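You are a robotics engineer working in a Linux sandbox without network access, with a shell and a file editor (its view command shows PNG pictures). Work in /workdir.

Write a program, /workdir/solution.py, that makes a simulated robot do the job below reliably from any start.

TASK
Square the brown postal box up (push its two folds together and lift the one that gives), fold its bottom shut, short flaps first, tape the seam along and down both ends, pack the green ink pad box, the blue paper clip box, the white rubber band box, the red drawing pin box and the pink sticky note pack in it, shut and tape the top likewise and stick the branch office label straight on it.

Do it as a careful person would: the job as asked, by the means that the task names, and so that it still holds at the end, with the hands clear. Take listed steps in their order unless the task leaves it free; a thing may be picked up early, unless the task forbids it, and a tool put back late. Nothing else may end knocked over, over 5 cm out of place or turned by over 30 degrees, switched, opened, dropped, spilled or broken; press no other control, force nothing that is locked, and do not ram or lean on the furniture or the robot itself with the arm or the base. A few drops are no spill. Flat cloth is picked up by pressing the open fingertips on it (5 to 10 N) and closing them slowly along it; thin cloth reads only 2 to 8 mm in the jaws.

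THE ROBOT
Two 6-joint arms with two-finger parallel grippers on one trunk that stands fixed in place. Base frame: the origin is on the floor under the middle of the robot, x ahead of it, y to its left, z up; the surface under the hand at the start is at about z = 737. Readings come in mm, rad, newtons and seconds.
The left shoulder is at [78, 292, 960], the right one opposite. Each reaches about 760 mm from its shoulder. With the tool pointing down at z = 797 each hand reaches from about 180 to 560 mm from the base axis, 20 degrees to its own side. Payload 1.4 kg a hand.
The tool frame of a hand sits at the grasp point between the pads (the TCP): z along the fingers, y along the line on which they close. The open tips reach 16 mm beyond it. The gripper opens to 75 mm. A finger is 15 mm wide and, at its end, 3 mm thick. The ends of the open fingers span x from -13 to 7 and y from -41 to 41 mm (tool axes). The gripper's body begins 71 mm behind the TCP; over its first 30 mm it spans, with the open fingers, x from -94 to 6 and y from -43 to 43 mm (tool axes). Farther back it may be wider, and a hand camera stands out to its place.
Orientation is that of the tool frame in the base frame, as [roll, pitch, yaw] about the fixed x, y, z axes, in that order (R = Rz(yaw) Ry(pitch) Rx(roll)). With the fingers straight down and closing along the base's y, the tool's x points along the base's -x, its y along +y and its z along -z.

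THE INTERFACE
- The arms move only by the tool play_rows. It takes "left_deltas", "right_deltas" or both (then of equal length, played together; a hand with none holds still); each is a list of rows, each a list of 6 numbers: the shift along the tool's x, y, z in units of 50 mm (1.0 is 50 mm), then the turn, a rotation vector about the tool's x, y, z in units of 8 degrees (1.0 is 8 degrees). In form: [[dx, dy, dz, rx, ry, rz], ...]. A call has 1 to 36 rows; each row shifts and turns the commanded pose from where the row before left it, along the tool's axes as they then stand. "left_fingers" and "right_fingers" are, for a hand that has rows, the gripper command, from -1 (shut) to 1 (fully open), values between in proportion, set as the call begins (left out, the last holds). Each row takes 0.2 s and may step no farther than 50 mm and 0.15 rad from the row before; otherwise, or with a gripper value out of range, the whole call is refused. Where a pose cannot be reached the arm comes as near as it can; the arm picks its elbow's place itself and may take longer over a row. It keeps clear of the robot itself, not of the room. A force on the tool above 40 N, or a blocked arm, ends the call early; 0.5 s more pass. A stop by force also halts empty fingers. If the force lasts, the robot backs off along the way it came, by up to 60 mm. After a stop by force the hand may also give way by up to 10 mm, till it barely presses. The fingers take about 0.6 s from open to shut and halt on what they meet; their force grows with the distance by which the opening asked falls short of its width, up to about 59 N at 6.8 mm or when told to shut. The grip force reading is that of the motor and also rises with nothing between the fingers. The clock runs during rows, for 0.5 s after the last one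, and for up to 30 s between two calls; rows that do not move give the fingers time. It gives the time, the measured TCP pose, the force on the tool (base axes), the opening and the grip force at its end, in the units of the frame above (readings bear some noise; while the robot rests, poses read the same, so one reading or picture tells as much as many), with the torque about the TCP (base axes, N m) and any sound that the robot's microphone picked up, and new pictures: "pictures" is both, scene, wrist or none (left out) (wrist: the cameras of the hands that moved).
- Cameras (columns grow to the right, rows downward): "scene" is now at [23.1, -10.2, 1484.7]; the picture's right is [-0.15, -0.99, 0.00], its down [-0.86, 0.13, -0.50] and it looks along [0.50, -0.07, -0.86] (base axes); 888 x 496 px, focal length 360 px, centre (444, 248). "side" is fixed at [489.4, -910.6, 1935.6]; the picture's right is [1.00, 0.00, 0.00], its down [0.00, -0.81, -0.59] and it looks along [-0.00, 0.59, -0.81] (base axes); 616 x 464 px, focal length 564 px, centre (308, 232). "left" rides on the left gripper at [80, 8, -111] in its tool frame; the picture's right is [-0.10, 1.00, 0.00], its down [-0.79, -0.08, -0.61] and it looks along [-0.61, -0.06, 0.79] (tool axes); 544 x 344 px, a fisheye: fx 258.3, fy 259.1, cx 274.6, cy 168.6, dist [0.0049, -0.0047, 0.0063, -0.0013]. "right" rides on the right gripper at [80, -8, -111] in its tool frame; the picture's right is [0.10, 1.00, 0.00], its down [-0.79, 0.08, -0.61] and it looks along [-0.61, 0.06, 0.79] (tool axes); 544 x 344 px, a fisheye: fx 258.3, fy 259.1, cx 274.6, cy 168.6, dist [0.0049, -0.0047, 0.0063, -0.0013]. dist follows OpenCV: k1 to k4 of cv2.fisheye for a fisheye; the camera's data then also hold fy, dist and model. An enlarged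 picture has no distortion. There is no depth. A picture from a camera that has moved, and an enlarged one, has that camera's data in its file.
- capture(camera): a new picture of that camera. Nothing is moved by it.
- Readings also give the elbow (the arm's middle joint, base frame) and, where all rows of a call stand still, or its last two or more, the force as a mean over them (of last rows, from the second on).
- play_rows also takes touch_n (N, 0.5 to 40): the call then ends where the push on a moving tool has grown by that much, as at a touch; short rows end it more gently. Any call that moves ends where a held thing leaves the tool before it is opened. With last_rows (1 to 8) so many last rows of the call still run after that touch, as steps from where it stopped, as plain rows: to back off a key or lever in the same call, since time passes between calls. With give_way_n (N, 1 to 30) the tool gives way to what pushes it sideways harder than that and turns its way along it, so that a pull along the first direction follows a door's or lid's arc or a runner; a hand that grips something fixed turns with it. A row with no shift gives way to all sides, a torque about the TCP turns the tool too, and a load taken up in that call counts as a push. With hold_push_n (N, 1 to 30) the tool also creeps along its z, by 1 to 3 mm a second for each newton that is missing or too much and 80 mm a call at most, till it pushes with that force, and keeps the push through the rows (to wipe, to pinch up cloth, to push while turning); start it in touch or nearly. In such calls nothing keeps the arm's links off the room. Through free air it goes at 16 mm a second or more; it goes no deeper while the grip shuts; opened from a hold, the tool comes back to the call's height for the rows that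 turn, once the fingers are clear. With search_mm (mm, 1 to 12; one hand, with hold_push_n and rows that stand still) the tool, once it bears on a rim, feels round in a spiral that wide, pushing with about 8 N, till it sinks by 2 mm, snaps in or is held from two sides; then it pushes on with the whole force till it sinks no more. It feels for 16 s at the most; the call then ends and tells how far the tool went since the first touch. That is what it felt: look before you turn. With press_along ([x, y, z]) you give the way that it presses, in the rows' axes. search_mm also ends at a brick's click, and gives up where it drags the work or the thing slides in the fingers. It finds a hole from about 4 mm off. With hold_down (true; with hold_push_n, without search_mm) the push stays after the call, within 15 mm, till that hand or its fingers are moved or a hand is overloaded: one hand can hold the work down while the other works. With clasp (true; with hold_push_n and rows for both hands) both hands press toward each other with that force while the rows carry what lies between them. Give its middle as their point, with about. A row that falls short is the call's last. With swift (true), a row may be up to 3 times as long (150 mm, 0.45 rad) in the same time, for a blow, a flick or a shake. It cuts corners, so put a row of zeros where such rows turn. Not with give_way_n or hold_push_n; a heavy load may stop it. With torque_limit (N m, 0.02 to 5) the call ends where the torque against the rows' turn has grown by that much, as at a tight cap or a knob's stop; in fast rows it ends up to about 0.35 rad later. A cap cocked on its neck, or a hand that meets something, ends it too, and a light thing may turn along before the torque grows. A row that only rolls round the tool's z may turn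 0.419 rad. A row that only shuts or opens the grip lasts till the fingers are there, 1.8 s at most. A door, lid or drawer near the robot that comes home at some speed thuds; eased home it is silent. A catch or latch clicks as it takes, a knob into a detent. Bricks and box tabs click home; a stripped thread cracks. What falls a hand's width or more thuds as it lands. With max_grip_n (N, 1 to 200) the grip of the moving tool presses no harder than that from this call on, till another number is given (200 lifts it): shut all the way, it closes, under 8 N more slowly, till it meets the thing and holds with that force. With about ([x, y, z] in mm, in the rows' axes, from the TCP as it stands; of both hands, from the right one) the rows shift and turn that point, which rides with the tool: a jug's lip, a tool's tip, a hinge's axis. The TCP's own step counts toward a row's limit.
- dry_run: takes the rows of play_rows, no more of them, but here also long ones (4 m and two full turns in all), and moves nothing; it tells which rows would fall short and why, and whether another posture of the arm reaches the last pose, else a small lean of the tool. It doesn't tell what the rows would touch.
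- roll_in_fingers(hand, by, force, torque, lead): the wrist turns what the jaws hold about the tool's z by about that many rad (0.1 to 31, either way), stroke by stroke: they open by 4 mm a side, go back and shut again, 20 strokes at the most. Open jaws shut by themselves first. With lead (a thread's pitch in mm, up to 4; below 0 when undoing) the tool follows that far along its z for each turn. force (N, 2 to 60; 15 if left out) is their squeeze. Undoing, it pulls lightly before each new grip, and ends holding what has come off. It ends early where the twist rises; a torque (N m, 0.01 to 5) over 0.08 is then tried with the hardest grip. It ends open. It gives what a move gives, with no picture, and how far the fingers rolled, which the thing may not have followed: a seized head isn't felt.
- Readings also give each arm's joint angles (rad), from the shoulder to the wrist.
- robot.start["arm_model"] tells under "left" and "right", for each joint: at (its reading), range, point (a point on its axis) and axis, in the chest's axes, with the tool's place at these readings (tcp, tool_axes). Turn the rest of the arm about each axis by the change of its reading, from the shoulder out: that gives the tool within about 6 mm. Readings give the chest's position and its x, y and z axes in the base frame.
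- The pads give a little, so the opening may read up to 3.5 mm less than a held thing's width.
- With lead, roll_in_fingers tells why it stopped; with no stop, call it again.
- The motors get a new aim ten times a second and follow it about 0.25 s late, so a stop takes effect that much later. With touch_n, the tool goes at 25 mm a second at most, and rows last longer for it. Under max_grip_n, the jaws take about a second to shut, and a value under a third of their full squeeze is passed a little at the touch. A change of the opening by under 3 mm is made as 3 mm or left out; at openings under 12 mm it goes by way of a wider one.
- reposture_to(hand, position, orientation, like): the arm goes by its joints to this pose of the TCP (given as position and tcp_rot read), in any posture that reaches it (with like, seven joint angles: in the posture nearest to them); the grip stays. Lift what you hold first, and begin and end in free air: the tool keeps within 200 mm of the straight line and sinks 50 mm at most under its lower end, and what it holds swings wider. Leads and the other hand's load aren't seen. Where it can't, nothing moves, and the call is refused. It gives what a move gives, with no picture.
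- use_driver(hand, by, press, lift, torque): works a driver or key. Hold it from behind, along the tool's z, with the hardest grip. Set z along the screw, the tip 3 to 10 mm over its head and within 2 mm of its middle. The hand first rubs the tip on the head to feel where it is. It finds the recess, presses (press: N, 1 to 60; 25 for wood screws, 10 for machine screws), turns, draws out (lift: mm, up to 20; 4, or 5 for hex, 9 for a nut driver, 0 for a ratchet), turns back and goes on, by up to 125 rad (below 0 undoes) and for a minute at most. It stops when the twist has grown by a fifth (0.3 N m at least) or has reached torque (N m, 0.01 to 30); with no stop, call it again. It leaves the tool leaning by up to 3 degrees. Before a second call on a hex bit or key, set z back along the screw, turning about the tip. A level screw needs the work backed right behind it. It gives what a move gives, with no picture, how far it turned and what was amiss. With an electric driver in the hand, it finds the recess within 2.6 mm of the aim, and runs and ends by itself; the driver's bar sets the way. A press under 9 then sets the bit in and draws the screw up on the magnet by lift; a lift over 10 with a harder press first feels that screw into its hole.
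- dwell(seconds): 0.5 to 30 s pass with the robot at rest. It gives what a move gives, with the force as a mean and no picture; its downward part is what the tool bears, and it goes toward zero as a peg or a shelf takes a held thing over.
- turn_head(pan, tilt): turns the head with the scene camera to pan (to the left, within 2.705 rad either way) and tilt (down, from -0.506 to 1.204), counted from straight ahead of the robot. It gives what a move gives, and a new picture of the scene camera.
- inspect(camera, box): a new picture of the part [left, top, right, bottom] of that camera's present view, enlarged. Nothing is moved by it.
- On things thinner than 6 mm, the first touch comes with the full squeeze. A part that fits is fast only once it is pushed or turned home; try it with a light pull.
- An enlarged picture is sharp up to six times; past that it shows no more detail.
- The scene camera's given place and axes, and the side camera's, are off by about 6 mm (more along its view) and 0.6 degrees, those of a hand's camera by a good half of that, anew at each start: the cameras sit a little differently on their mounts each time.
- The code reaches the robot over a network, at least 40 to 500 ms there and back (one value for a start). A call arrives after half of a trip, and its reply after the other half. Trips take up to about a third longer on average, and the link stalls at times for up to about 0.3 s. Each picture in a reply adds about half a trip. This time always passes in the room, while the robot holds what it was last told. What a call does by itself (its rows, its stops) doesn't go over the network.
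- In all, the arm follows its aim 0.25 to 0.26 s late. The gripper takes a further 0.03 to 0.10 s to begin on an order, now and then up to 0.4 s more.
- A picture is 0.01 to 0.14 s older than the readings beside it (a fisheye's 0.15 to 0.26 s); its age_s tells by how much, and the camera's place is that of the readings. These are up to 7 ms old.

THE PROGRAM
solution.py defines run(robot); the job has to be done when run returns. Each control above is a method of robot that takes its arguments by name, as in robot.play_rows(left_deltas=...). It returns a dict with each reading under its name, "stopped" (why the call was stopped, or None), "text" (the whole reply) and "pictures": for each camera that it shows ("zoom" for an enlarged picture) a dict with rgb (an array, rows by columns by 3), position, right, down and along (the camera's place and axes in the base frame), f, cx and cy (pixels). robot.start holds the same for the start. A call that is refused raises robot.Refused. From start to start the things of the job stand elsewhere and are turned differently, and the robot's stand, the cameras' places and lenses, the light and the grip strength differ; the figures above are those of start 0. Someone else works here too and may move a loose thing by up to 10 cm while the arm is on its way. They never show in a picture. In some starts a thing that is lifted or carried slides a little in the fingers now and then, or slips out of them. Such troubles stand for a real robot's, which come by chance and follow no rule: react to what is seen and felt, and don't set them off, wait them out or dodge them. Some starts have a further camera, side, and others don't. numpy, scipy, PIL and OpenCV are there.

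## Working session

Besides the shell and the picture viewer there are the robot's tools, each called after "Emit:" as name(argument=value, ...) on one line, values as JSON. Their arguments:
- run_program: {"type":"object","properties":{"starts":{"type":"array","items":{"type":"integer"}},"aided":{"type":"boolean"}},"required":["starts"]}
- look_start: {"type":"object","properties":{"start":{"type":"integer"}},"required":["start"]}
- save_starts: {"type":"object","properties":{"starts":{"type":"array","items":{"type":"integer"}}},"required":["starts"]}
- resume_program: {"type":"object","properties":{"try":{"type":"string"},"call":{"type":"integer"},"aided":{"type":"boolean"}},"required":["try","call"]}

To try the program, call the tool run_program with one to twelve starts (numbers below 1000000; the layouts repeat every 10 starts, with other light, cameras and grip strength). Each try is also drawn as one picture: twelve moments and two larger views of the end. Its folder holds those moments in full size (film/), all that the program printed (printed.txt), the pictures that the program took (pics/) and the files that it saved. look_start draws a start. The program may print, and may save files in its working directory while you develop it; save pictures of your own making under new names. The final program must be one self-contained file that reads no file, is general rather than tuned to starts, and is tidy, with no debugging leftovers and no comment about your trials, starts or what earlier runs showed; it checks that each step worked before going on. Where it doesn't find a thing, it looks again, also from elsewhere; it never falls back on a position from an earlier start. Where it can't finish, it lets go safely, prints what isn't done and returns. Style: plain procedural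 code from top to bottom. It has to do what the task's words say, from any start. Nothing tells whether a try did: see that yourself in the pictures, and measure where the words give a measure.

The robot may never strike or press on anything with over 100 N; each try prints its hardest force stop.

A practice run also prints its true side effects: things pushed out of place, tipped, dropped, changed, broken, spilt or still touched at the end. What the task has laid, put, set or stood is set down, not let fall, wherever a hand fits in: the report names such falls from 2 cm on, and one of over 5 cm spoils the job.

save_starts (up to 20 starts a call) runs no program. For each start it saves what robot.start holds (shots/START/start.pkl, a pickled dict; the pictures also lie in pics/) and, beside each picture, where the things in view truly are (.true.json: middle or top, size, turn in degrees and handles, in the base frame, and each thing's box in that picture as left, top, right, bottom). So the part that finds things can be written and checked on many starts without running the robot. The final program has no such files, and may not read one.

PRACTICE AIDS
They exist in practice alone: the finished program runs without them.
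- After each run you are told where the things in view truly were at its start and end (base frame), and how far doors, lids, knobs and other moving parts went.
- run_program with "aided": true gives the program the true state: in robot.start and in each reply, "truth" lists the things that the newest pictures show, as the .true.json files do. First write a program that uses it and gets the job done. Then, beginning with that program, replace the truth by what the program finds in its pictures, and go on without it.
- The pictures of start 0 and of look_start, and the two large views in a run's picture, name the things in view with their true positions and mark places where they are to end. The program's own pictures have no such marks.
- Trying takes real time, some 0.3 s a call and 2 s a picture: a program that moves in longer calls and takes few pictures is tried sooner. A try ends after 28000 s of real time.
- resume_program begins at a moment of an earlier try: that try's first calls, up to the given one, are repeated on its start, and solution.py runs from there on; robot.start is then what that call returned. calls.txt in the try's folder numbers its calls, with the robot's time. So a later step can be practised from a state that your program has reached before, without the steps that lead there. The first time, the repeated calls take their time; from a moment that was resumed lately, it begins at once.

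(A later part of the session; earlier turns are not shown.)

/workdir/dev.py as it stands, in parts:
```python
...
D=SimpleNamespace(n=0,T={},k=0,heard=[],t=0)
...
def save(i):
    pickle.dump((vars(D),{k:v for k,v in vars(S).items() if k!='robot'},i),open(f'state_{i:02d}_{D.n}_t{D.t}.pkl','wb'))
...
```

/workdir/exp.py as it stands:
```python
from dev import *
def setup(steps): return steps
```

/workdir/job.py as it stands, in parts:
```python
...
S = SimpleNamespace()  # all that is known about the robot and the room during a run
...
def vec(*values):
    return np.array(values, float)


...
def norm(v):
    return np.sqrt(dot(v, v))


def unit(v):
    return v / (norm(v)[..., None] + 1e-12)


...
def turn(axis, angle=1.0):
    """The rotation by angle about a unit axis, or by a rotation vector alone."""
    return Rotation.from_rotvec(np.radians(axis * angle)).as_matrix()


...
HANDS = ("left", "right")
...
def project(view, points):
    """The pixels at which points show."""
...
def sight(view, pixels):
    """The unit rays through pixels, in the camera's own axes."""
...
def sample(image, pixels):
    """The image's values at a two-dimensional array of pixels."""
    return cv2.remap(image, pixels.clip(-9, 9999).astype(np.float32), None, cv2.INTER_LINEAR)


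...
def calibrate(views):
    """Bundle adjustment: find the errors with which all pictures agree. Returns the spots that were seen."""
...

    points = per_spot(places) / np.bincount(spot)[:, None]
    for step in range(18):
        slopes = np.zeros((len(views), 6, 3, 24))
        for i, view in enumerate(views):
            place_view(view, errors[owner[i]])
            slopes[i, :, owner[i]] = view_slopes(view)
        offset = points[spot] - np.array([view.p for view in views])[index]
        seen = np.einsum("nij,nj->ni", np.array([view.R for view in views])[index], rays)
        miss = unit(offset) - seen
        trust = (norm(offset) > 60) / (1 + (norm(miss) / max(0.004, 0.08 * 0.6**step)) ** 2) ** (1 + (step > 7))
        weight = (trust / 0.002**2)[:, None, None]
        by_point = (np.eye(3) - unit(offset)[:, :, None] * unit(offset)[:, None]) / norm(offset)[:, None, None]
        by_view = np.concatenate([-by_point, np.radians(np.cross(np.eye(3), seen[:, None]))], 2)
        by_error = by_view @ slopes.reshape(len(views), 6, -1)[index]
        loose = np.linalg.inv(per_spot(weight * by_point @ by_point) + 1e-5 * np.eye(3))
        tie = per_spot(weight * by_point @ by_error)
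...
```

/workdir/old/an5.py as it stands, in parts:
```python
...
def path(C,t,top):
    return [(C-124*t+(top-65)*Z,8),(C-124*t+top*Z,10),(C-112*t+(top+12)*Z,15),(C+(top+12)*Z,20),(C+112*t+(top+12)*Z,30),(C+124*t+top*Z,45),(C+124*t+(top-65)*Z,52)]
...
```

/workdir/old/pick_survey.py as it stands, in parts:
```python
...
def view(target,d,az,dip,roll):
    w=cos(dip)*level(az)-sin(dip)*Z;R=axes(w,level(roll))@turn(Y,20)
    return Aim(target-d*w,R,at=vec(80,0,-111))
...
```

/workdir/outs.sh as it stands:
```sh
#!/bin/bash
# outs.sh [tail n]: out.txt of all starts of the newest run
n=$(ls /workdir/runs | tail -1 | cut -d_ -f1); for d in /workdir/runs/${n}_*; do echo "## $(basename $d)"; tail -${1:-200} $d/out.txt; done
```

Emit:
run_program(starts=[4,8,9,1], aided=true)

```text
start 4: the program ran to its end; ended at 49 s after 14 calls; force stops 0; side effects: none; picture: runs/038_start4/film.png
truly, at the start (base frame, mm): green ink pad box middle [468.0, 528.0, 749.0], turned -76.0 degrees; brown postal box inside top [504.0, 235.0, 809.0], turned -80.0 degrees; blue paper clip box middle [361.0, 502.0, 751.0], turned -76.0 degrees; white rubber band box middle [555.0, 457.0, 753.0], turned -76.0 degrees; red drawing pin box middle [378.0, 414.0, 752.0], turned -76.0 degrees; pink sticky note pack middle [463.0, 435.0, 754.0], turned -76.0 degrees; branch office label middle [691.0, -254.0, 805.0], turned -83.0 degrees; brown postal box back bottom flap middle [485.0, 80.0, 741.0], turned to 0.0 degrees (shut 90.0, open 0.0); brown postal box right bottom flap middle [495.0, 46.0, 734.0], turned to -0.0 degrees (shut 90.0, open 0.0); brown postal box front bottom flap middle [461.0, 228.0, 732.0], turned to 0.0 degrees (shut 90.0, open 0.0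); brown postal box left bottom flap middle [459.0, 263.0, 738.0], turned to 0.0 degrees (shut 90.0, open 0.0); brown postal box back wall middle [568.0, 94.0, 741.0], turned to 178.0 degrees (shut 90.0, open 0.0); goods board middle [457.0, 480.0, 734.0], turned -76.0 degrees; brown postal box left wall middle [537.0, 277.0, 738.0], turned to 2.0 degrees (shut 90.0, open 0.0); red tape gun middle [603.0, -110.0, 759.0], turned 15.0 degrees; brown postal box back top flap middle [651.0, 108.0, 741.0], turned to 0.0 degrees (shut 90.0, open 0.0)
truly, at the end (base frame, mm): green ink pad box middle [468.0, 528.0, 749.0], turned -76.0 degrees; brown postal box inside top [504.0, 235.0, 809.0], turned -80.0 degrees; blue paper clip box middle [361.0, 502.0, 751.0], turned -76.0 degrees; white rubber band box middle [555.0, 457.0, 753.0], turned -76.0 degrees; red drawing pin box middle [378.0, 414.0, 752.0], turned -76.0 degrees; pink sticky note pack middle [463.0, 435.0, 754.0], turned -76.0 degrees; branch office label middle [691.0, -254.0, 805.0], turned -83.0 degrees; brown postal box left bottom flap middle [459.0, 263.0, 738.0], turned to 0.0 degrees (shut 90.0, open 0.0); brown postal box front bottom flap middle [461.0, 228.0, 732.0], turned to 0.0 degrees (shut 90.0, open 0.0); brown postal box left wall middle [537.0, 277.0, 738.0], turned to 2.0 degrees (shut 90.0, open 0.0); goods board middle [457.0, 480.0, 734.0], turned -76.0 degrees; brown postal box left top flap middle [616.0, 290.0, 738.0], turned to 0.0 degrees (shut 90.0, open 0.0); brown postal box back bottom flap middle [485.0, 80.0, 741.0], turned to 0.0 degrees (shut 90.0, open 0.0); brown postal box front top flap middle [626.0, 256.0, 732.0], turned to 0.0 degrees (shut 90.0, open 0.0);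 brown postal box back wall middle [568.0, 94.0, 741.0], turned to 178.0 degrees (shut 90.0, open 0.0); brown postal box right bottom flap middle [495.0, 46.0, 734.0], turned to -0.0 degrees (shut 90.0, open 0.0)
truly, parts that move: brown postal box back bottom flap turns from 90 (shut) to 0 (open) degrees: 0 at the start, 0 to 0 on the way, 0 at the end; brown postal box right bottom flap turns from 90 (shut) to 0 (open) degrees: -0 at the start, -0 to -0 on the way, -0 at the end; brown postal box front bottom flap turns from 90 (shut) to 0 (open) degrees: 0 at the start, 0 to 0 on the way, 0 at the end; brown postal box left bottom flap turns from 90 (shut) to 0 (open) degrees: 0 at the start, 0 to 0 on the way, 0 at the end; brown postal box back wall turns from 90 (shut) to 0 (open) degrees: 178 at the start, 178 to 178 on the way, 178 at the end; brown postal box left wall turns from 90 (shut) to 0 (open) degrees: 2 at the start, 2 to 2 on the way, 2 at the end; brown postal box back top flap turns from 90 (shut) to 0 (open) degrees: 0 at the start, 0 to 0 on the way, 0 at the end; brown postal box front top flap turns from 90 (shut) to 0 (open) degrees: 0 at the start, 0 to 0 on the way, 0 at the end

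start 8: the program ran to its end; ended at 46 s after 14 calls; force stops 0; side effects: none; picture: runs/038_start8/film.png
truly, at the start (base frame, mm): green ink pad box middle [530.0, 268.0, 753.0], turned -100.0 degrees; brown postal box inside top [448.0, -5.0, 812.0], turned -111.0 degrees; blue paper clip box middle [422.0, 288.0, 755.0], turned -100.0 degrees; white rubber band box middle [580.0, 167.0, 757.0], turned -100.0 degrees; red drawing pin box middle [401.0, 200.0, 756.0], turned -100.0 degrees; pink sticky note pack middle [488.0, 184.0, 758.0], turned -100.0 degrees; branch office label middle [320.0, -496.0, 809.0], turned -99.0 degrees; brown postal box back bottom flap middle [354.0, -129.0, 745.0], turned to 0.0 degrees (shut 90.0, open 0.0); brown postal box back wall middle [432.0, -159.0, 745.0], turned to 178.0 degrees (shut 90.0, open 0.0); brown postal box front bottom flap middle [407.0, 11.0, 735.0], turned to 0.0 degrees (shut 90.0, open 0.0); brown postal box left bottom flap middle [423.0, 42.0, 742.0], turned to 0.0 degrees (shut 90.0, open 0.0); goods board middle [500.0, 228.0, 738.0], turned -100.0 degrees; brown postal box left wall middle [498.0, 14.0, 742.0], turned to 2.0 degrees (shut 90.0, open 0.0); brown postal box back top flap middle [510.0, -189.0, 745.0], turned to 0.0 degrees (shut 90.0, open 0.0); brown postal box right top flap middle [494.0, -220.0, 738.0], turned to -0.0 degrees (shut 90.0, open 0.0); brown postal box front top flap middle [563.0, -49.0, 735.0], turned to 0.0 degrees (shut 90.0, open 0.0)
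truly, at the end (base frame, mm): brown postal box middle [485.0, -19.0, 735.0], turned -111.0 degrees; green ink pad box middle [530.0, 268.0, 753.0], turned -100.0 degrees; brown postal box inside top [448.0, -5.0, 812.0], turned -111.0 degrees; blue paper clip box middle [422.0, 288.0, 755.0], turned -100.0 degrees; white rubber band box middle [580.0, 167.0, 757.0], turned -100.0 degrees; red drawing pin box middle [401.0, 200.0, 756.0], turned -100.0 degrees; pink sticky note pack middle [488.0, 184.0, 758.0], turned -100.0 degrees; branch office label middle [320.0, -496.0, 809.0], turned -99.0 degrees; red tape gun middle [382.0, -359.0, 763.0], turned -10.0 degrees; brown postal box right wall middle [419.0, -192.0, 738.0], turned to 2.0 degrees (shut 90.0, open 0.0); goods board middle [500.0, 228.0, 738.0], turned -100.0 degrees; brown postal box right top flap middle [494.0, -220.0, 738.0], turned to -0.0 degrees (shut 90.0, open 0.0); brown postal box back wall middle [432.0, -159.0, 745.0], turned to 178.0 degrees (shut 90.0, open 0.0); brown postal box back top flap middle [510.0, -189.0, 745.0], turned to 0.0 degrees (shut 90.0, open 0.0); brown postal box right bottom flap middle [345.0, -164.0, 738.0], turned to -0.0 degrees (shut 90.0, open 0.0); brown postal box back bottom flap middle [354.0, -129.0, 745.0], turned to 0.0 degrees (shut 90.0, open 0.0)
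truly, parts that move: brown postal box back bottom flap turns from 90 (shut) to 0 (open) degrees: 0 at the start, 0 to 0 on the way, 0 at the end; brown postal box back wall turns from 90 (shut) to 0 (open) degrees: 178 at the start, 178 to 178 on the way, 178 at the end; brown postal box front bottom flap turns from 90 (shut) to 0 (open) degrees: 0 at the start, 0 to 0 on the way, 0 at the end; brown postal box left bottom flap turns from 90 (shut) to 0 (open) degrees: 0 at the start, 0 to 0 on the way, 0 at the end; brown postal box left wall turns from 90 (shut) to 0 (open) degrees: 2 at the start, 2 to 2 on the way, 2 at the end; brown postal box back top flap turns from 90 (shut) to 0 (open) degrees: 0 at the start, 0 to 0 on the way, 0 at the end; brown postal box right top flap turns from 90 (shut) to 0 (open) degrees: -0 at the start, -0 to -0 on the way, -0 at the end; brown postal box front top flap turns from 90 (shut) to 0 (open) degrees: 0 at the start, 0 to 0 on the way, 0 at the end

start 9: the program ran to its end; ended at 48 s after 14 calls; force stops 0; side effects: none; picture: runs/038_start9/film.png
truly, at the start (base frame, mm): green ink pad box middle [562.0, 263.0, 758.0], turned -100.0 degrees; brown postal box inside top [446.0, -40.0, 817.0], turned -94.0 degrees; blue paper clip box middle [453.0, 282.0, 760.0], turned -100.0 degrees; white rubber band box middle [614.0, 163.0, 762.0], turned -100.0 degrees; red drawing pin box middle [434.0, 194.0, 761.0], turned -100.0 degrees; pink sticky note pack middle [521.0, 179.0, 763.0], turned -100.0 degrees; branch office label middle [451.0, -566.0, 814.0], turned -80.0 degrees; brown postal box back bottom flap middle [393.0, -187.0, 750.0], turned to 0.0 degrees (shut 90.0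, open 0.0); brown postal box front bottom flap middle [402.0, -37.0, 740.0], turned to 0.0 degrees (shut 90.0, open 0.0); brown postal box left bottom flap middle [408.0, -3.0, 747.0], turned to 0.0 degrees (shut 90.0, open 0.0); brown postal box right bottom flap middle [394.0, -222.0, 743.0], turned to -0.0 degrees (shut 90.0, open 0.0); goods board middle [533.0, 223.0, 743.0], turned -100.0 degrees; brown postal box left wall middle [488.0, -8.0, 747.0], turned to 2.0 degrees (shut 90.0, open 0.0); brown postal box back wall middle [476.0, -192.0, 750.0], turned to 178.0 degrees (shut 90.0, open 0.0); brown postal box right wall middle [474.0, -228.0, 743.0], turned to 2.0 degrees (shut 90.0, open 0.0); brown postal box left top flap middle [568.0, -13.0, 747.0], turned to 0.0 degrees (shut 90.0, open 0.0)
truly, at the end (base frame, mm): brown postal box middle [486.0, -43.0, 740.0], turned -94.0 degrees; green ink pad box middle [562.0, 263.0, 758.0], turned -100.0 degrees; brown postal box inside top [446.0, -40.0, 817.0], turned -94.0 degrees; blue paper clip box middle [453.0, 282.0, 760.0], turned -100.0 degrees; white rubber band box middle [614.0, 163.0, 762.0], turned -100.0 degrees; red drawing pin box middle [434.0, 194.0, 761.0], turned -100.0 degrees; pink sticky note pack middle [521.0, 179.0, 763.0], turned -100.0 degrees; branch office label middle [451.0, -566.0, 814.0], turned -80.0 degrees; red tape gun middle [448.0, -388.0, 768.0], turned -5.0 degrees; brown postal box right bottom flap middle [394.0, -222.0, 743.0], turned to -0.0 degrees (shut 90.0, open 0.0); brown postal box back bottom flap middle [393.0, -187.0, 750.0], turned to 0.0 degrees (shut 90.0, open 0.0); brown postal box right wall middle [474.0, -228.0, 743.0], turned to 2.0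 degrees (shut 90.0, open 0.0); brown postal box back wall middle [476.0, -192.0, 750.0], turned to 178.0 degrees (shut 90.0, open 0.0); goods board middle [533.0, 223.0, 743.0], turned -100.0 degrees; brown postal box right top flap middle [554.0, -232.0, 743.0], turned to -0.0 degrees (shut 90.0, open 0.0); brown postal box back top flap middle [560.0, -198.0, 750.0], turned to 0.0 degrees (shut 90.0, open 0.0)
truly, parts that move: brown postal box back bottom flap turns from 90 (shut) to 0 (open) degrees: 0 at the start, 0 to 0 on the way, 0 at the end; brown postal box front bottom flap turns from 90 (shut) to 0 (open) degrees: 0 at the start, 0 to 0 on the way, 0 at the end; brown postal box left bottom flap turns from 90 (shut) to 0 (open) degrees: 0 at the start, 0 to 0 on the way, 0 at the end; brown postal box right bottom flap turns from 90 (shut) to 0 (open) degrees: -0 at the start, -0 to -0 on the way, -0 at the end; brown postal box left wall turns from 90 (shut) to 0 (open) degrees: 2 at the start, 2 to 2 on the way, 2 at the end; brown postal box back wall turns from 90 (shut) to 0 (open) degrees: 178 at the start, 178 to 178 on the way, 178 at the end; brown postal box right wall turns from 90 (shut) to 0 (open) degrees: 2 at the start, 2 to 2 on the way, 2 at the end; brown postal box left top flap turns from 90 (shut) to 0 (open) degrees: 0 at the start, 0 to 0 on the way, 0 at the end

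start 1: the program ran to its end; ended at 46 s after 14 calls; force stops 0; side effects: none; picture: runs/038_start1/film.png
truly, at the start (base frame, mm): brown postal box middle [536.0, 186.0, 746.0], turned -65.0 degrees; green ink pad box middle [455.0, 477.0, 763.0], turned -86.0 degrees; brown postal box inside top [500.0, 170.0, 823.0], turned -65.0 degrees; blue paper clip box middle [345.0, 469.0, 765.0], turned -86.0 degrees; white rubber band box middle [529.0, 392.0, 767.0], turned -86.0 degrees; red drawing pin box middle [348.0, 379.0, 766.0], turned -86.0 degrees; pink sticky note pack middle [435.0, 385.0, 768.0], turned -86.0 degrees; branch office label middle [605.0, -331.0, 820.0], turned -74.0 degrees; goods board middle [436.0, 430.0, 748.0], turned -86.0 degrees; brown postal box left bottom flap middle [448.0, 185.0, 753.0], turned to 0.0 degrees (shut 90.0, open 0.0); brown postal box left wall middle [521.0, 218.0, 753.0], turned to 2.0 degrees (shut 90.0, open 0.0); brown postal box front bottom flap middle [460.0, 151.0, 746.0], turned to 0.0 degrees (shut 90.0, open 0.0); brown postal box back bottom flap middle [523.0, 15.0, 755.0], turned to 0.0 degrees (shut 90.0, open 0.0); brown postal box left top flap middle [594.0, 252.0, 753.0], turned to 0.0 degrees (shut 90.0, open 0.0); brown postal box right bottom flap middle [541.0, -15.0, 749.0], turned to -0.0 degrees (shut 90.0, open 0.0); brown postal box front top flap middle [612.0, 222.0, 746.0], turned to 0.0 degrees (shut 90.0, open 0.0)
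truly, at the end (base frame, mm): brown postal box middle [536.0, 186.0, 746.0], turned -65.0 degrees; green ink pad box middle [455.0, 477.0, 763.0], turned -86.0 degrees; brown postal box inside top [500.0, 170.0, 823.0], turned -65.0 degrees; blue paper clip box middle [345.0, 469.0, 765.0], turned -86.0 degrees; white rubber band box middle [529.0, 392.0, 767.0], turned -86.0 degrees; red drawing pin box middle [348.0, 379.0, 766.0], turned -86.0 degrees; pink sticky note pack middle [435.0, 385.0, 768.0], turned -86.0 degrees; branch office label middle [605.0, -331.0, 820.0], turned -74.0 degrees; brown postal box left bottom flap middle [448.0, 185.0, 753.0], turned to 0.0 degrees (shut 90.0, open 0.0); brown postal box left wall middle [521.0, 218.0, 753.0], turned to 2.0 degrees (shut 90.0, open 0.0); goods board middle [436.0, 430.0, 748.0], turned -86.0 degrees; brown postal box front bottom flap middle [460.0, 151.0, 746.0], turned to 0.0 degrees (shut 90.0, open 0.0); brown postal box left top flap middle [594.0, 252.0, 753.0], turned to 0.0 degrees (shut 90.0, open 0.0); label feeder middle [630.0, -324.0, 782.0], turned -74.0 degrees; red tape gun middle [577.0, -171.0, 773.0], turned 13.0 degrees; brown postal box front top flap middle [612.0, 222.0, 746.0], turned to 0.0 degrees (shut 90.0, open 0.0)
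truly, parts that move: brown postal box left bottom flap turns from 90 (shut) to 0 (open) degrees: 0 at the start, 0 to 0 on the way, 0 at the end; brown postal box left wall turns from 90 (shut) to 0 (open) degrees: 2 at the start, 2 to 2 on the way, 2 at the end; brown postal box front bottom flap turns from 90 (shut) to 0 (open) degrees: 0 at the start, 0 to 0 on the way, 0 at the end; brown postal box back bottom flap turns from 90 (shut) to 0 (open) degrees: 0 at the start, 0 to 0 on the way, 0 at the end; brown postal box left top flap turns from 90 (shut) to 0 (open) degrees: 0 at the start, 0 to 0 on the way, 0 at the end; brown postal box right bottom flap turns from 90 (shut) to 0 (open) degrees: -0 at the start, -0 to -0 on the way, -0 at the end; brown postal box front top flap turns from 90 (shut) to 0 (open) degrees: 0 at the start, 0 to 0 on the way, 0 at the end; brown postal box back wall turns from 90 (shut) to 0 (open) degrees: 178 at the start, 178 to 178 on the way, 178 at the end
```

```bash
cd /workdir; ./outs.sh
```

```text
## 038_start1
== 0 looking round call 0 t 0.0
== end call 14 t 45.7
## 038_start4
== 0 looking round call 0 t 0.0
== end call 14 t 49.0
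## 038_start8
== 0 looking round call 0 t 0.0
== end call 14 t 45.7
## 038_start9
== 0 looking round call 0 t 0.0
== end call 14 t 47.9
```

```bash
cd /workdir; cat > off.py <<'E'
"""offline helpers"""
import sys,glob,os;sys.path.insert(0,'/workdir')
from dev import *
import dev,job
def load(run,i=-1):
    fs=sorted(glob.glob(f'/workdir/runs/{run}/state_*.pkl'));f=fs[-1] if i<0 else [f for f in fs if f'state_{i:02d}' in f][0]
    d,s,k=pickle.load(open(f,'rb'));vars(S).clear();vars(D).update(d);vars(S).update(s);return k
def sheet(ims,cols,name='a',w=None):
    ims=[cv2.resize(i,(w,int(i.shape[0]*w/i.shape[1])),interpolation=cv2.INTER_AREA) if w else i for i in ims]
    H=max(i.shape[0] for i in ims);W=max(i.shape[1] for i in ims);M=np.zeros((H*-(-len(ims)//cols),W*cols,3),np.uint8)
    for k,i in enumerate(ims): M[k//cols*H:k//cols*H+i.shape[0],k%cols*W:k%cols*W+i.shape[1]]=i if i.ndim==3 else i[...,None]
    Image.fromarray(M).save(f'/workdir/v/{name}.png')
E
cat > /tmp/t.py <<'E'
from off import *
np.set_printoptions(precision=2)
ims=[]
for s in (1,4,8,9):
    load(f'038_start{s}');tz=D.T['goods board']['centre'][2]-4;P=S.points
    print(s,'miss px %.2f'%(np.median(S.fit.miss)*258),len(P),np.bincount(S.fit.index),S.views[12].rgb.shape)
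    for h in HANDS: print(S.arm[h].error.ravel())
    m=abs(P[:,2]-tz)<4;c=np.linalg.lstsq(np.c_[(P[m,:2]-[480,0])/100,np.ones(m.sum())],P[m,2]-tz,rcond=None)[0];print('table',m.sum(),c,'scene',S.scene_error[3])
    for name in('green ink pad box','branch office label','white rubber band box'):
        t=D.T[name];c=vec(*t['centre'])+t['size'][2]/2*Z
        vs=sorted(S.views,key=lambda v:norm(project(v,c)-[274,80]) if v.bend is not None else 1e4)[:3]
        for v in vs:
            g=np.arange(-70,70,.8);R=turn(Z,t['yaw']);im=sample(v.rgb,project(v,c+g[:,None,None]*R[:,1]+g[:,None]*R[:,0]));a,b=vec(*t['size'][:2])/1.6
            cv2.rectangle(im,(round(87.5-a),round(87.5-b)),(round(87.5+a),round(87.5+b)),(0,255,255));ims.append(im)
sheet(ims,9)
E
PYTHONPATH=. python3 /tmp/t.py
```

```text
Traceback (most recent call last):
  File "/tmp/t.py", line 1, in <module>
    from off import *
  File "/workdir/off.py", line 3, in <module>
    from dev import *
  File "/workdir/dev.py", line 3, in <module>
    import job
  File "/workdir/job.py", line 9, in <module>
    import cv2
ModuleNotFoundError: No module named 'cv2'
```

View /workdir/v/a.png

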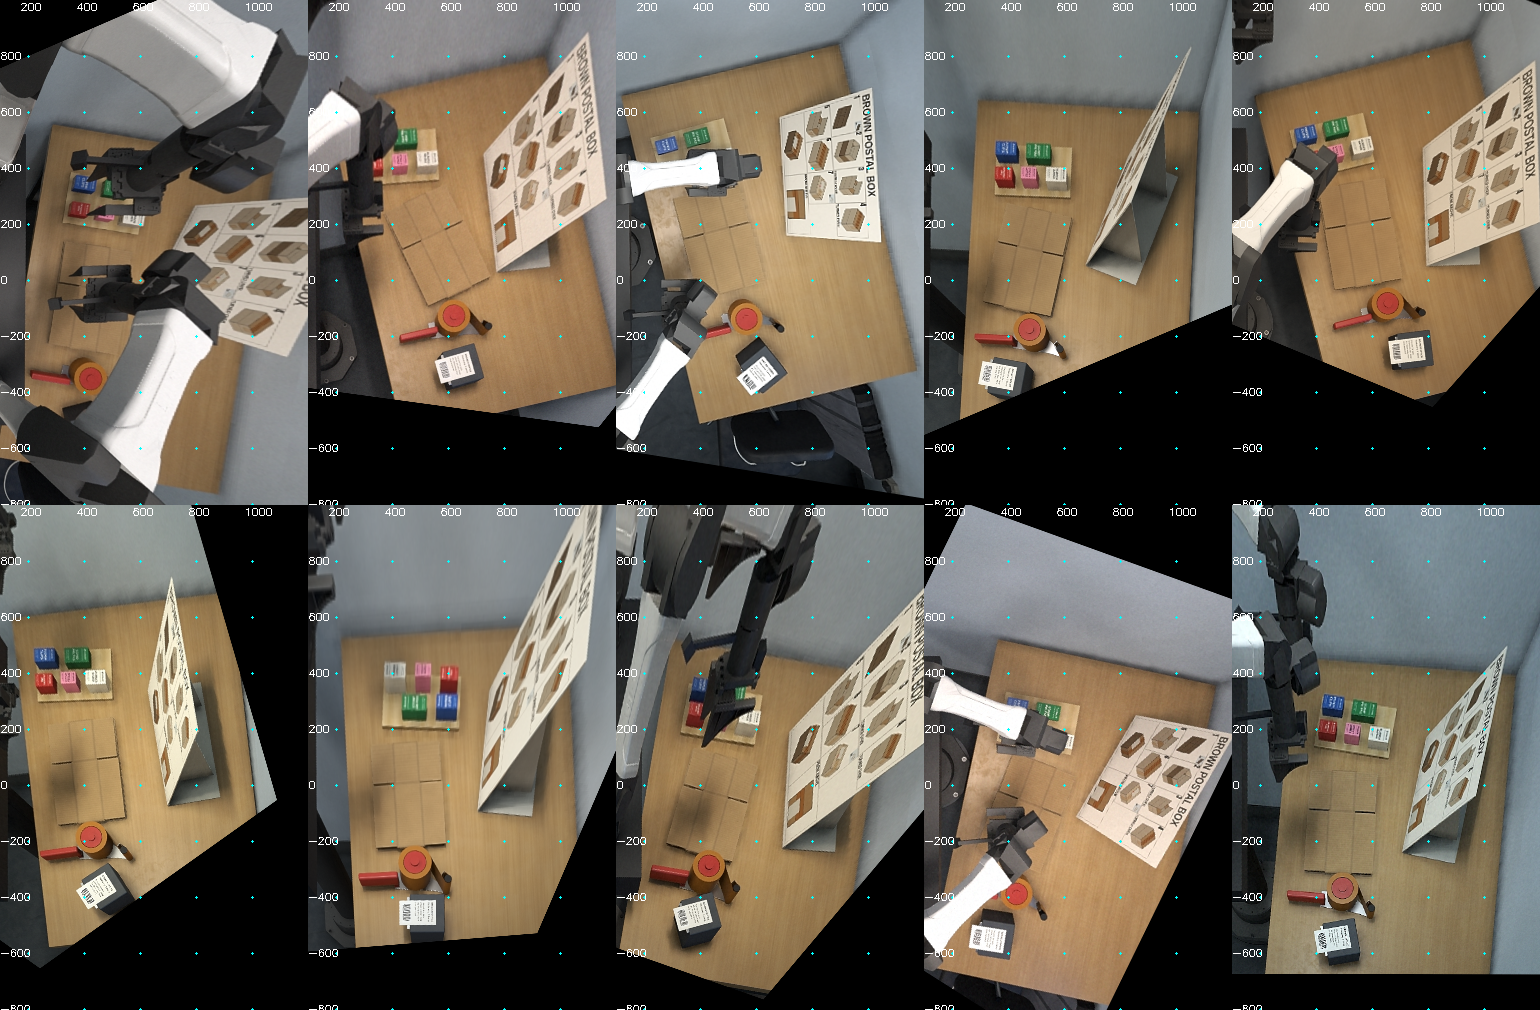

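```bash
cd /workdir; cp /tmp/t.py chk_cal.py; python3 chk_cal.py
```

```text
1 miss px 0.22 151 [ 56  38  78  10  53  18  34  11  33  15  34  11  16  51  82   9   0   0   0   0 121  29 120  31  76  16] (496, 888, 3)
[ 0.35  0.31 -0.21  1.73  0.68 -4.06  0.08  0.03  0.04  0.37  0.92  1.11  0.14  0.05  0.03  0.15  0.05  0.08 -3.83 -0.75  1.16 -0.05 -0.1   0.07]
[ 0.7  -1.25  0.98  1.43  2.28 -0.34  0.08  0.08  0.02  0.37  1.07  1.    0.14  0.11  0.02  0.16  0.06  0.14 -1.96  3.74 -3.3   0.22  0.1  -0.08]
table 4 [-0.15  2.49 -8.64] scene [-0.82 -2.01 -0.55 -0.07  0.71  0.1 ]
4 miss px 0.29 198 [ 66 109 126  43  52  37  47  77  57  65  60  34  54  76 109  82  21  54   5   9 180  98 128 116  60  33] (496, 888, 3)
[ 1.01 -0.2   0.65 -0.64  1.28 -1.34  0.08  0.03 -0.06  0.69  0.87  1.16  0.15  0.08 -0.01  0.09  0.05  0.19 -0.69 -1.57  2.91 -0.15  0.14  0.02]
[-0.69  0.5   0.21  1.51  1.47  3.08  0.08  0.    0.03  0.25  0.8   1.05  0.15  0.09 -0.03  0.1   0.05  0.05  5.69  1.57 -5.61 -0.53 -0.3   0.01]
table 31 [-0.55  0.42  1.23] scene [ -5.5  -13.38  14.04   0.45   1.    -0.38]
8 miss px 0.25 232 [101  29  74  60  53  29  65  52 120  35  30  37  35  40 120  66   8  19  20  10 129 114 140 105 115  38] (496, 888, 3)
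[-0.45  0.65  0.11  0.9   0.01 -6.04  0.08  0.01 -0.02  0.54  0.67  0.99  0.21  0.05  0.08  0.14  0.11  0.1   1.7  -2.57 -0.98 -0.21 -0.35  0.17]
[ 1.94  0.28 -0.73 -0.31  3.01 -1.69  0.08  0.07  0.02  0.66  1.34  0.78  0.19  0.03  0.06  0.2   0.1   0.11 -2.19  0.77 -1.97  0.36  0.03 -0.04]
table 12 [ 0.37 -1.28  2.78] scene [  6.95   0.28 -15.4    0.45  -0.06   0.17]
9 miss px 0.26 304 [175  88  95  39  81  33 134  80 205  63  80  50  67  47 211  91  26  33  21  18 186 198 185  97 188  74] (496, 888, 3)
[-1.27 -0.02  0.93 -1.77 -2.71  0.05  0.08  0.05 -0.04  0.58  0.7   1.09  0.2   0.07  0.03  0.08  0.09  0.11 -4.87 -3.2   2.99 -0.06  0.2   0.06]
[ 0.76  0.32 -0.05 -1.52  1.8  -0.83  0.08  0.05  0.01  0.45  0.85  0.97  0.15  0.04  0.01  0.11  0.13  0.11  3.53 -1.91 -6.94  0.18 -0.13  0.02]
table 19 [0.22 0.04 0.02] scene [ 6.94  6.09  5.91 -0.69  0.56  0.19]
```

View /workdir/v/a.png

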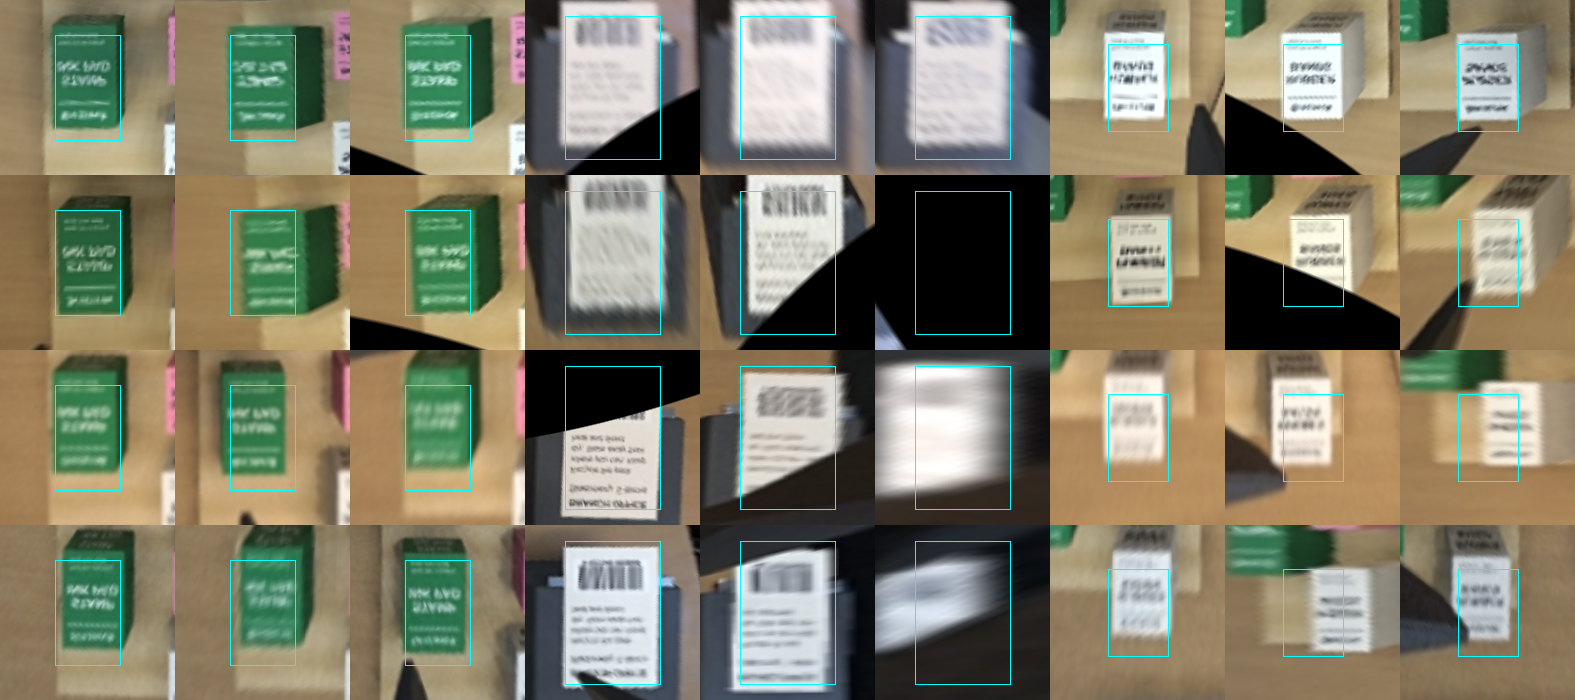

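```bash
cd /workdir; cat > cal2.py <<'E'
from off import *
import scipy.sparse as sp, scipy.sparse.linalg as spl
np.set_printoptions(precision=2)
def marks(view,centre,ex,hx,hy):
    points=centre+np.arange(-hx,hx)[:,None,None]*ex+np.arange(-hy,hy)[:,None]*Y
    grey=sample(cv2.cvtColor(view.rgb,cv2.COLOR_RGB2GRAY),project(view,points))
    sift=cv2.SIFT_create(1500,contrastThreshold=.008,enable_precise_upscale=True)
    k=sift.detect(grey,cv2.erode((grey>0).astype(np.uint8),np.ones((9,9))));k=list({s.pt:s for s in k if s.size<30}.values())
    for s in k:s.angle=0
    k,d=sift.compute(grey,k)
    if d is None: return np.zeros((0,3)),np.zeros((0,2)),np.zeros((0,128))
    pl=points[0,0]+np.array([s.pt for s in k])@np.array([Y,ex]);return pl,project(view,pl),d
def guided(va,a,vb,b,tol):
    if min(len(a[0]),len(b[0]))<5: return []
    ra,rb=sight(va,a[1])@va.R.T,sight(vb,b[1])@vb.R.T;t=unit(vb.p-va.p);na,nb=np.cross(t,ra),np.cross(t,rb)
    e=abs(na@rb.T)/np.sqrt(dot(na,na)[:,None]+dot(nb,nb))
    u=dot(a[2],a[2])[:,None]+dot(b[2],b[2])-2*a[2]@b[2].T
    u[(e>tol)|(dot(a[0],a[0])[:,None]+dot(b[0],b[0])-2*a[0]@b[0].T>150**2)]=1e9
    n,two=u.argmin(1),np.partition(u,1,axis=1);m=np.flatnonzero((two[:,0]<np.minimum(.7*two[:,1],230**2))&(u.argmin(0)[n]==np.arange(len(n))))
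    return list(zip(m,n[m])) if len(m)>=6 else []
def tracks2(views,tz):
    out=[];n=0
    for pl in((vec(540,0,tz+15),X,360,660),(vec(780,100,870),unit(vec(.4,0,1)),260,560)):
        F=[marks(v,*pl) for v in views];G={}
        for a,b in itertools.combinations(range(len(views)),2):
            for i,j in guided(views[a],F[a],views[b],F[b],.006):
                J=G.get((a,i),frozenset([(a,i)]))|G.get((b,j),frozenset([(b,j)]))
                if len({v for v,_ in J})==len(J): G.update(dict.fromkeys(J,J))
        for g in set(G.values()):
            if len(g)>=3: out+=[(n,v,F[v][1][i],F[v][0][i]) for v,i in g];n+=1
    return [np.array(c) for c in zip(*out)]
if __name__=='__main__':
  for s in(1,4,8,9):
    load(f'038_start{s}');t=time.time();T=tracks2(S.views,740);print(s,T[0].max(),np.bincount(T[1]),time.time()-t);pickle.dump(T,open(f'v/tr{s}.pkl','wb'))
    job.tracks=lambda v:T;P=calibrate(S.views);print('miss px %.2f'%(np.median(S.fit.miss)*258),(S.fit.miss*258<1).mean(),len(P))
    for h in HANDS: print(S.arm[h].error.ravel())
    tz=D.T['goods board']['centre'][2]-4;print(np.histogram(P[:,2]-tz,np.arange(-15,40,2))[0])
  ims=[]
  for i,v in enumerate(S.views):
    im=v.rgb.copy()
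    for p,m in zip(T[2][T[1]==i],S.fit.miss[T[1]==i]): cv2.circle(im,tuple(p.round().astype(int)),3,(0,255,0) if m<.004 else(255,0,0),-1)
    if v.bend is not None: ims.append(im)
  sheet(ims,6,w=300)
E
python3 cal2.py
```

```text
1 1896 [695 234 511 193 483  60 708 161 778 152 599 167 140 393 571 134 103 297 105 188 447 293 476 148 574 129] 13.633714199066162
miss px 0.37 0.7107220505778693 754
[ 0.44  0.14 -0.12  1.62  0.66 -4.16  0.08  0.05  0.06  0.45  1.03  1.04  0.12  0.06  0.02  0.12  0.04  0.08 -4.88 -0.44  1.23 -0.02 -0.02  0.04]
[ 0.4  -0.34  0.4   1.63  2.1  -0.13  0.08  0.06  0.06  0.05  0.5   0.83  0.11  0.1   0.01  0.16  0.04  0.05 -1.27  3.2  -4.12  0.17 -0.18 -0.08]
[ 1  3  2  0  3  4  6 12 16 44 33 19  9  5  2  0  1  2  3  5  8 24  6 16 40 32 27]
4 2838 [813 562 730 421 548 176 770 448 918 481 671 354 305 526 609 449 182 693 163 518 606 655 561 464 666 331] 18.701885223388672
miss px 0.44 0.6781938325991189 889
[ 1.01 -0.24  0.73 -0.69  1.27 -1.39  0.08  0.05 -0.01  0.45  0.65  1.38  0.13  0.08 -0.01  0.09  0.07  0.11 -1.84 -1.95  2.11 -0.17  0.15 -0.09]
[-0.55  0.56  0.26  1.5   1.42  3.18  0.08  0.02  0.02  0.27  0.8   1.67  0.16  0.08 -0.01  0.1   0.05  0.03  5.58  1.58 -5.99 -0.48 -0.34 -0.  ]
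[ 0  1  7  8  6  9  8 19 49 54 25  4  4  1  4  3  4  2  2 18  7 10 22 36 19 14  3]
8 1905 [425 440 396 433 119  69 707 616 643 486 441 490 218 213 656 519 210 305 177 148 439 593 344 379 389 221] 13.154831886291504
miss px 0.38 0.7251885668916237 759
[-0.9   0.65  0.07  0.87 -0.01 -6.06  0.08  0.01 -0.02  0.49  0.58  0.38  0.21  0.05  0.07  0.12  0.1   0.09  1.63 -2.75 -1.69 -0.23 -0.31  0.14]
[ 1.97  0.74 -0.92 -0.5   2.94 -1.6   0.08  0.03 -0.01  0.5   0.58 -0.26  0.19  0.06  0.06  0.15  0.15  0.07 -0.99  0.55 -2.76  0.34 -0.07  0.  ]
[ 5  2  1  5  3  4  5 13 23 24 25 21  5  8  0  2  0  4 18 38  9 32 56 24 33  7  1]
9 2871 [ 769  621  699  545  148  101 1007  923  985  978  805  802  425  479 1074  761  471  391  291  215  747  768  489  500  687  408] 15.945282459259033
miss px 0.39 0.7195599477904158 1254
[-1.19 -0.09  0.88 -1.83 -2.76  0.1   0.08  0.06 -0.01  0.52  0.56  0.48  0.19  0.05  0.02  0.08  0.09  0.12 -5.35 -2.84  2.68 -0.03  0.24  0.12]
[ 0.68  0.38 -0.1  -1.55  1.8  -0.8   0.08  0.05  0.05  0.27  0.61  1.04  0.15  0.04  0.03  0.14  0.17  0.11  3.21 -1.87 -6.77  0.21 -0.18  0.01]
[ 3  4  6  6 16 11 24 22 32 39 32 13  4  3  6 11 28 53 26 24 88 57 33 16  3  2  3]/workdir/cal2.py:16: RuntimeWarning: invalid value encountered in divide
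  e=abs(na@rb.T)/np.sqrt(dot(na,na)[:,None]+dot(nb,nb))
```

View /workdir/v/a.png

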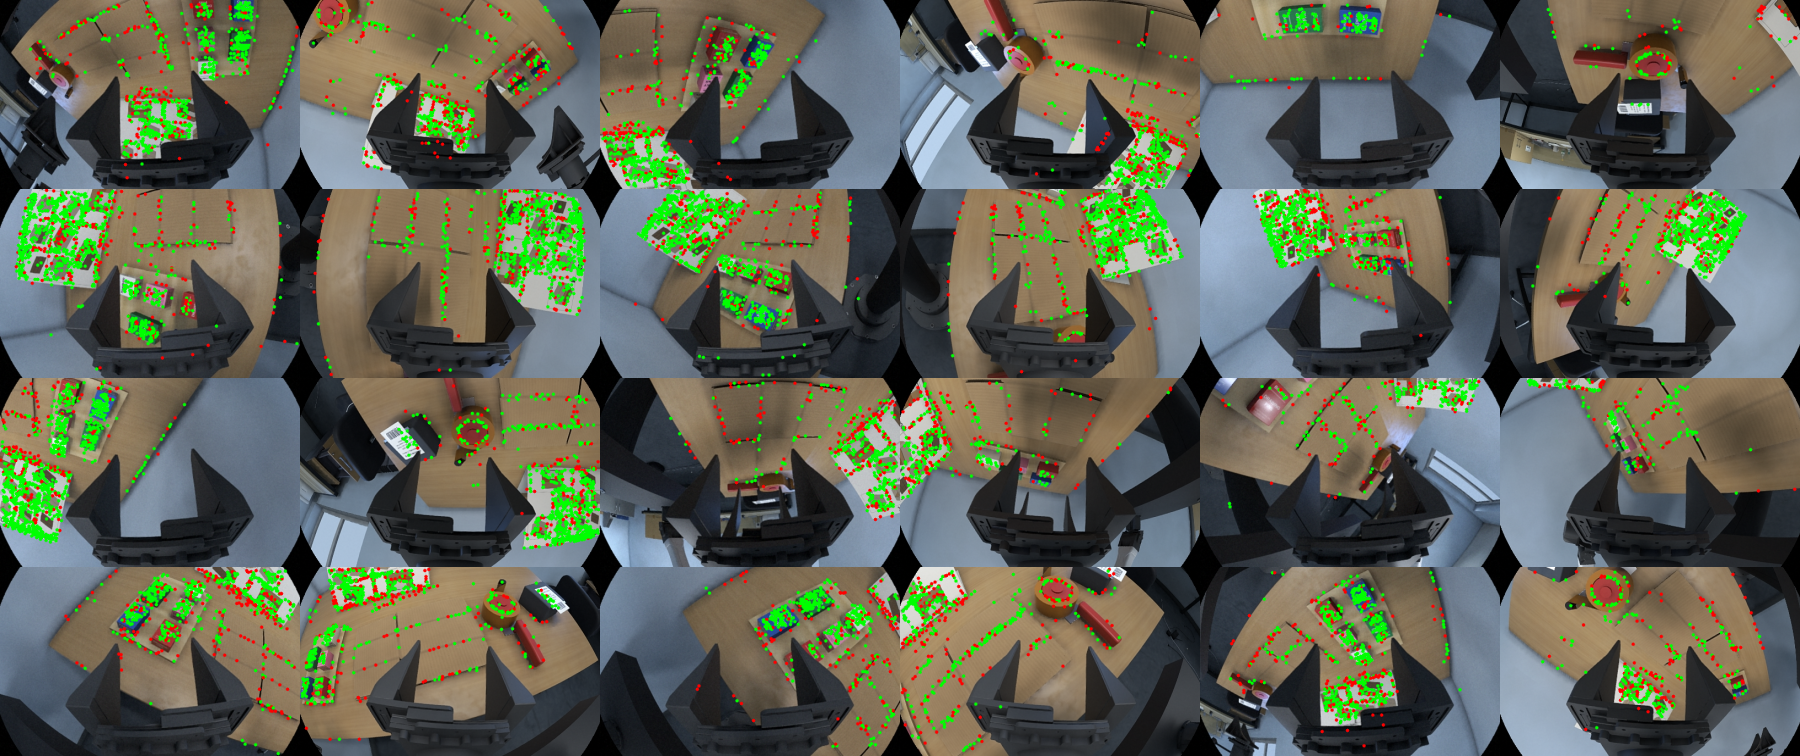

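```bash
cd /workdir; cat > cal3.py <<'E'
from off import *
np.set_printoptions(precision=2)
def free(s):
    load(f'038_start{s}');V=S.views;spot,index,pix,places=pickle.load(open(f'v/tr{s}.pkl','rb'));n=len(V)
    rays=np.array([sight(V[i],p) for i,p in zip(index,pix)]);ps=lambda v:np.add.reduceat(v,np.flatnonzero(np.diff(spot,prepend=-1)))
    own=np.array([(HANDS+('scene',)).index(v.camera) for v in V])[index];L=np.zeros((len(spot),3,3,5))
    for k in range(5):
        for i,v in enumerate(V):
            m=index==i;d=pix[m]-v.centre;e=[d*.01,d*0+[1,0],d*0+[0,1],d*dot(d,d)[:,None]/258**2*.01,d*[.01,0]][k];L[m,:,own[m][0],k]=sight(v,pix[m]+e)-rays[m]
    L=L.reshape(len(spot),3,15);P=ps(places)/np.bincount(spot)[:,None];x=np.zeros(n*6+15);long=np.bincount(spot)[spot]>=4
    for step in range(14):
        d=x[:n*6].reshape(n,6);R=(Rotation.from_rotvec(np.radians(d[:,3:])).as_matrix()@np.array([v.R for v in V]))[index]
        off=P[spot]-(np.array([v.p for v in V])+d[:,:3])[index];seen=np.einsum('nij,nj->ni',R,unit(rays+L@x[n*6:]));miss=unit(off)-seen
        tr=(norm(off)>60)/(1+(norm(miss)/max(.003,.08*.5**step))**2)**(1+(step>6));w=(tr*long*(ps(tr)/np.bincount(spot))[spot]**2/.0015**2+1)[:,None,None]
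        bp=(np.eye(3)-unit(off)[:,:,None]*unit(off)[:,None])/norm(off)[:,None,None];bv=np.concatenate([-bp,-np.radians(np.cross(np.eye(3),seen[:,None])).transpose(0,2,1)],2)
        be=np.zeros((len(spot),3,n,6));be[np.arange(len(spot)),:,index]=bv;be=np.concatenate([be.reshape(len(spot),3,-1),-R@L],2)
        lo=np.linalg.inv(ps(w*bp@bp)+1e-9*np.eye(3));tie=ps(w*bp@be);pull=ps(w*bp@miss[...,None]);W=(w*be).reshape(-1,len(x));fo=(lo@tie).reshape(-1,len(x))
        H=W.T@be.reshape(-1,len(x))-fo.T@tie.reshape(-1,len(x));g=W.T@miss.ravel()-fo.T@pull.ravel();K=np.r_[np.tile([.02]*3+[1]*3,n),[1]*15]
        c=-np.linalg.solve(H+np.diag(K),g+K*x)*(step>4);g0=g-H@x;x=x+c;P-=np.clip((lo@pull)[...,0]+(fo@c).reshape(-1,3),-60,60)
    print(s,np.median(norm(miss)[long])*258,'lens',x[n*6:])
    pickle.dump((H,g0,x),open(f'v/H{s}.pkl','wb'))
if __name__=='__main__':
  for s in(1,4,8,9): free(s)
  ims=[]
  for s in(1,4,8,9):
    load(f'038_start{s}')
    for h in HANDS:
        V=[v for v in S.views if v.camera==h];v=V[0];im=np.percentile([v.rgb for v in V],70,axis=0).astype(np.uint8)[130:190,180:380];im=cv2.resize(im,None,fx=4,fy=4)
        for sg in(-1,1): cv2.circle(im,tuple(((project(v,v.tool.p+v.tool.R@vec(0,39*sg,16))-[180,130])*4+1.5).astype(int)),3,(255,0,0),-1)
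        ims.append(im)
  sheet(ims,2)
E
python3 cal3.py
```

```text
1 0.3023858997797045 lens [-0.67 -0.01 -0.43  0.13  0.01 -0.39 -0.03 -0.32 -0.05 -0.1  -0.35  0.01 -0.01 -0.08  0.08]
4 0.36514585210797956 lens [-0.66  0.1  -0.62  0.13  0.02 -0.49 -0.03 -0.39  0.12  0.06 -0.7   0.    0.03 -0.06  0.06]
8 0.3410738148588261 lens [-0.16  0.23  0.1   0.06  0.01 -0.28 -0.2  -0.14  0.04  0.   -0.28 -0.01  0.    0.06  0.32]
9 0.33601070695912927 lens [-0.31  0.14 -0.26  0.11  0.04 -0.39 -0.66 -0.42  0.05 -0.   -0.83 -0.   -0.01 -0.05  0.39]
```

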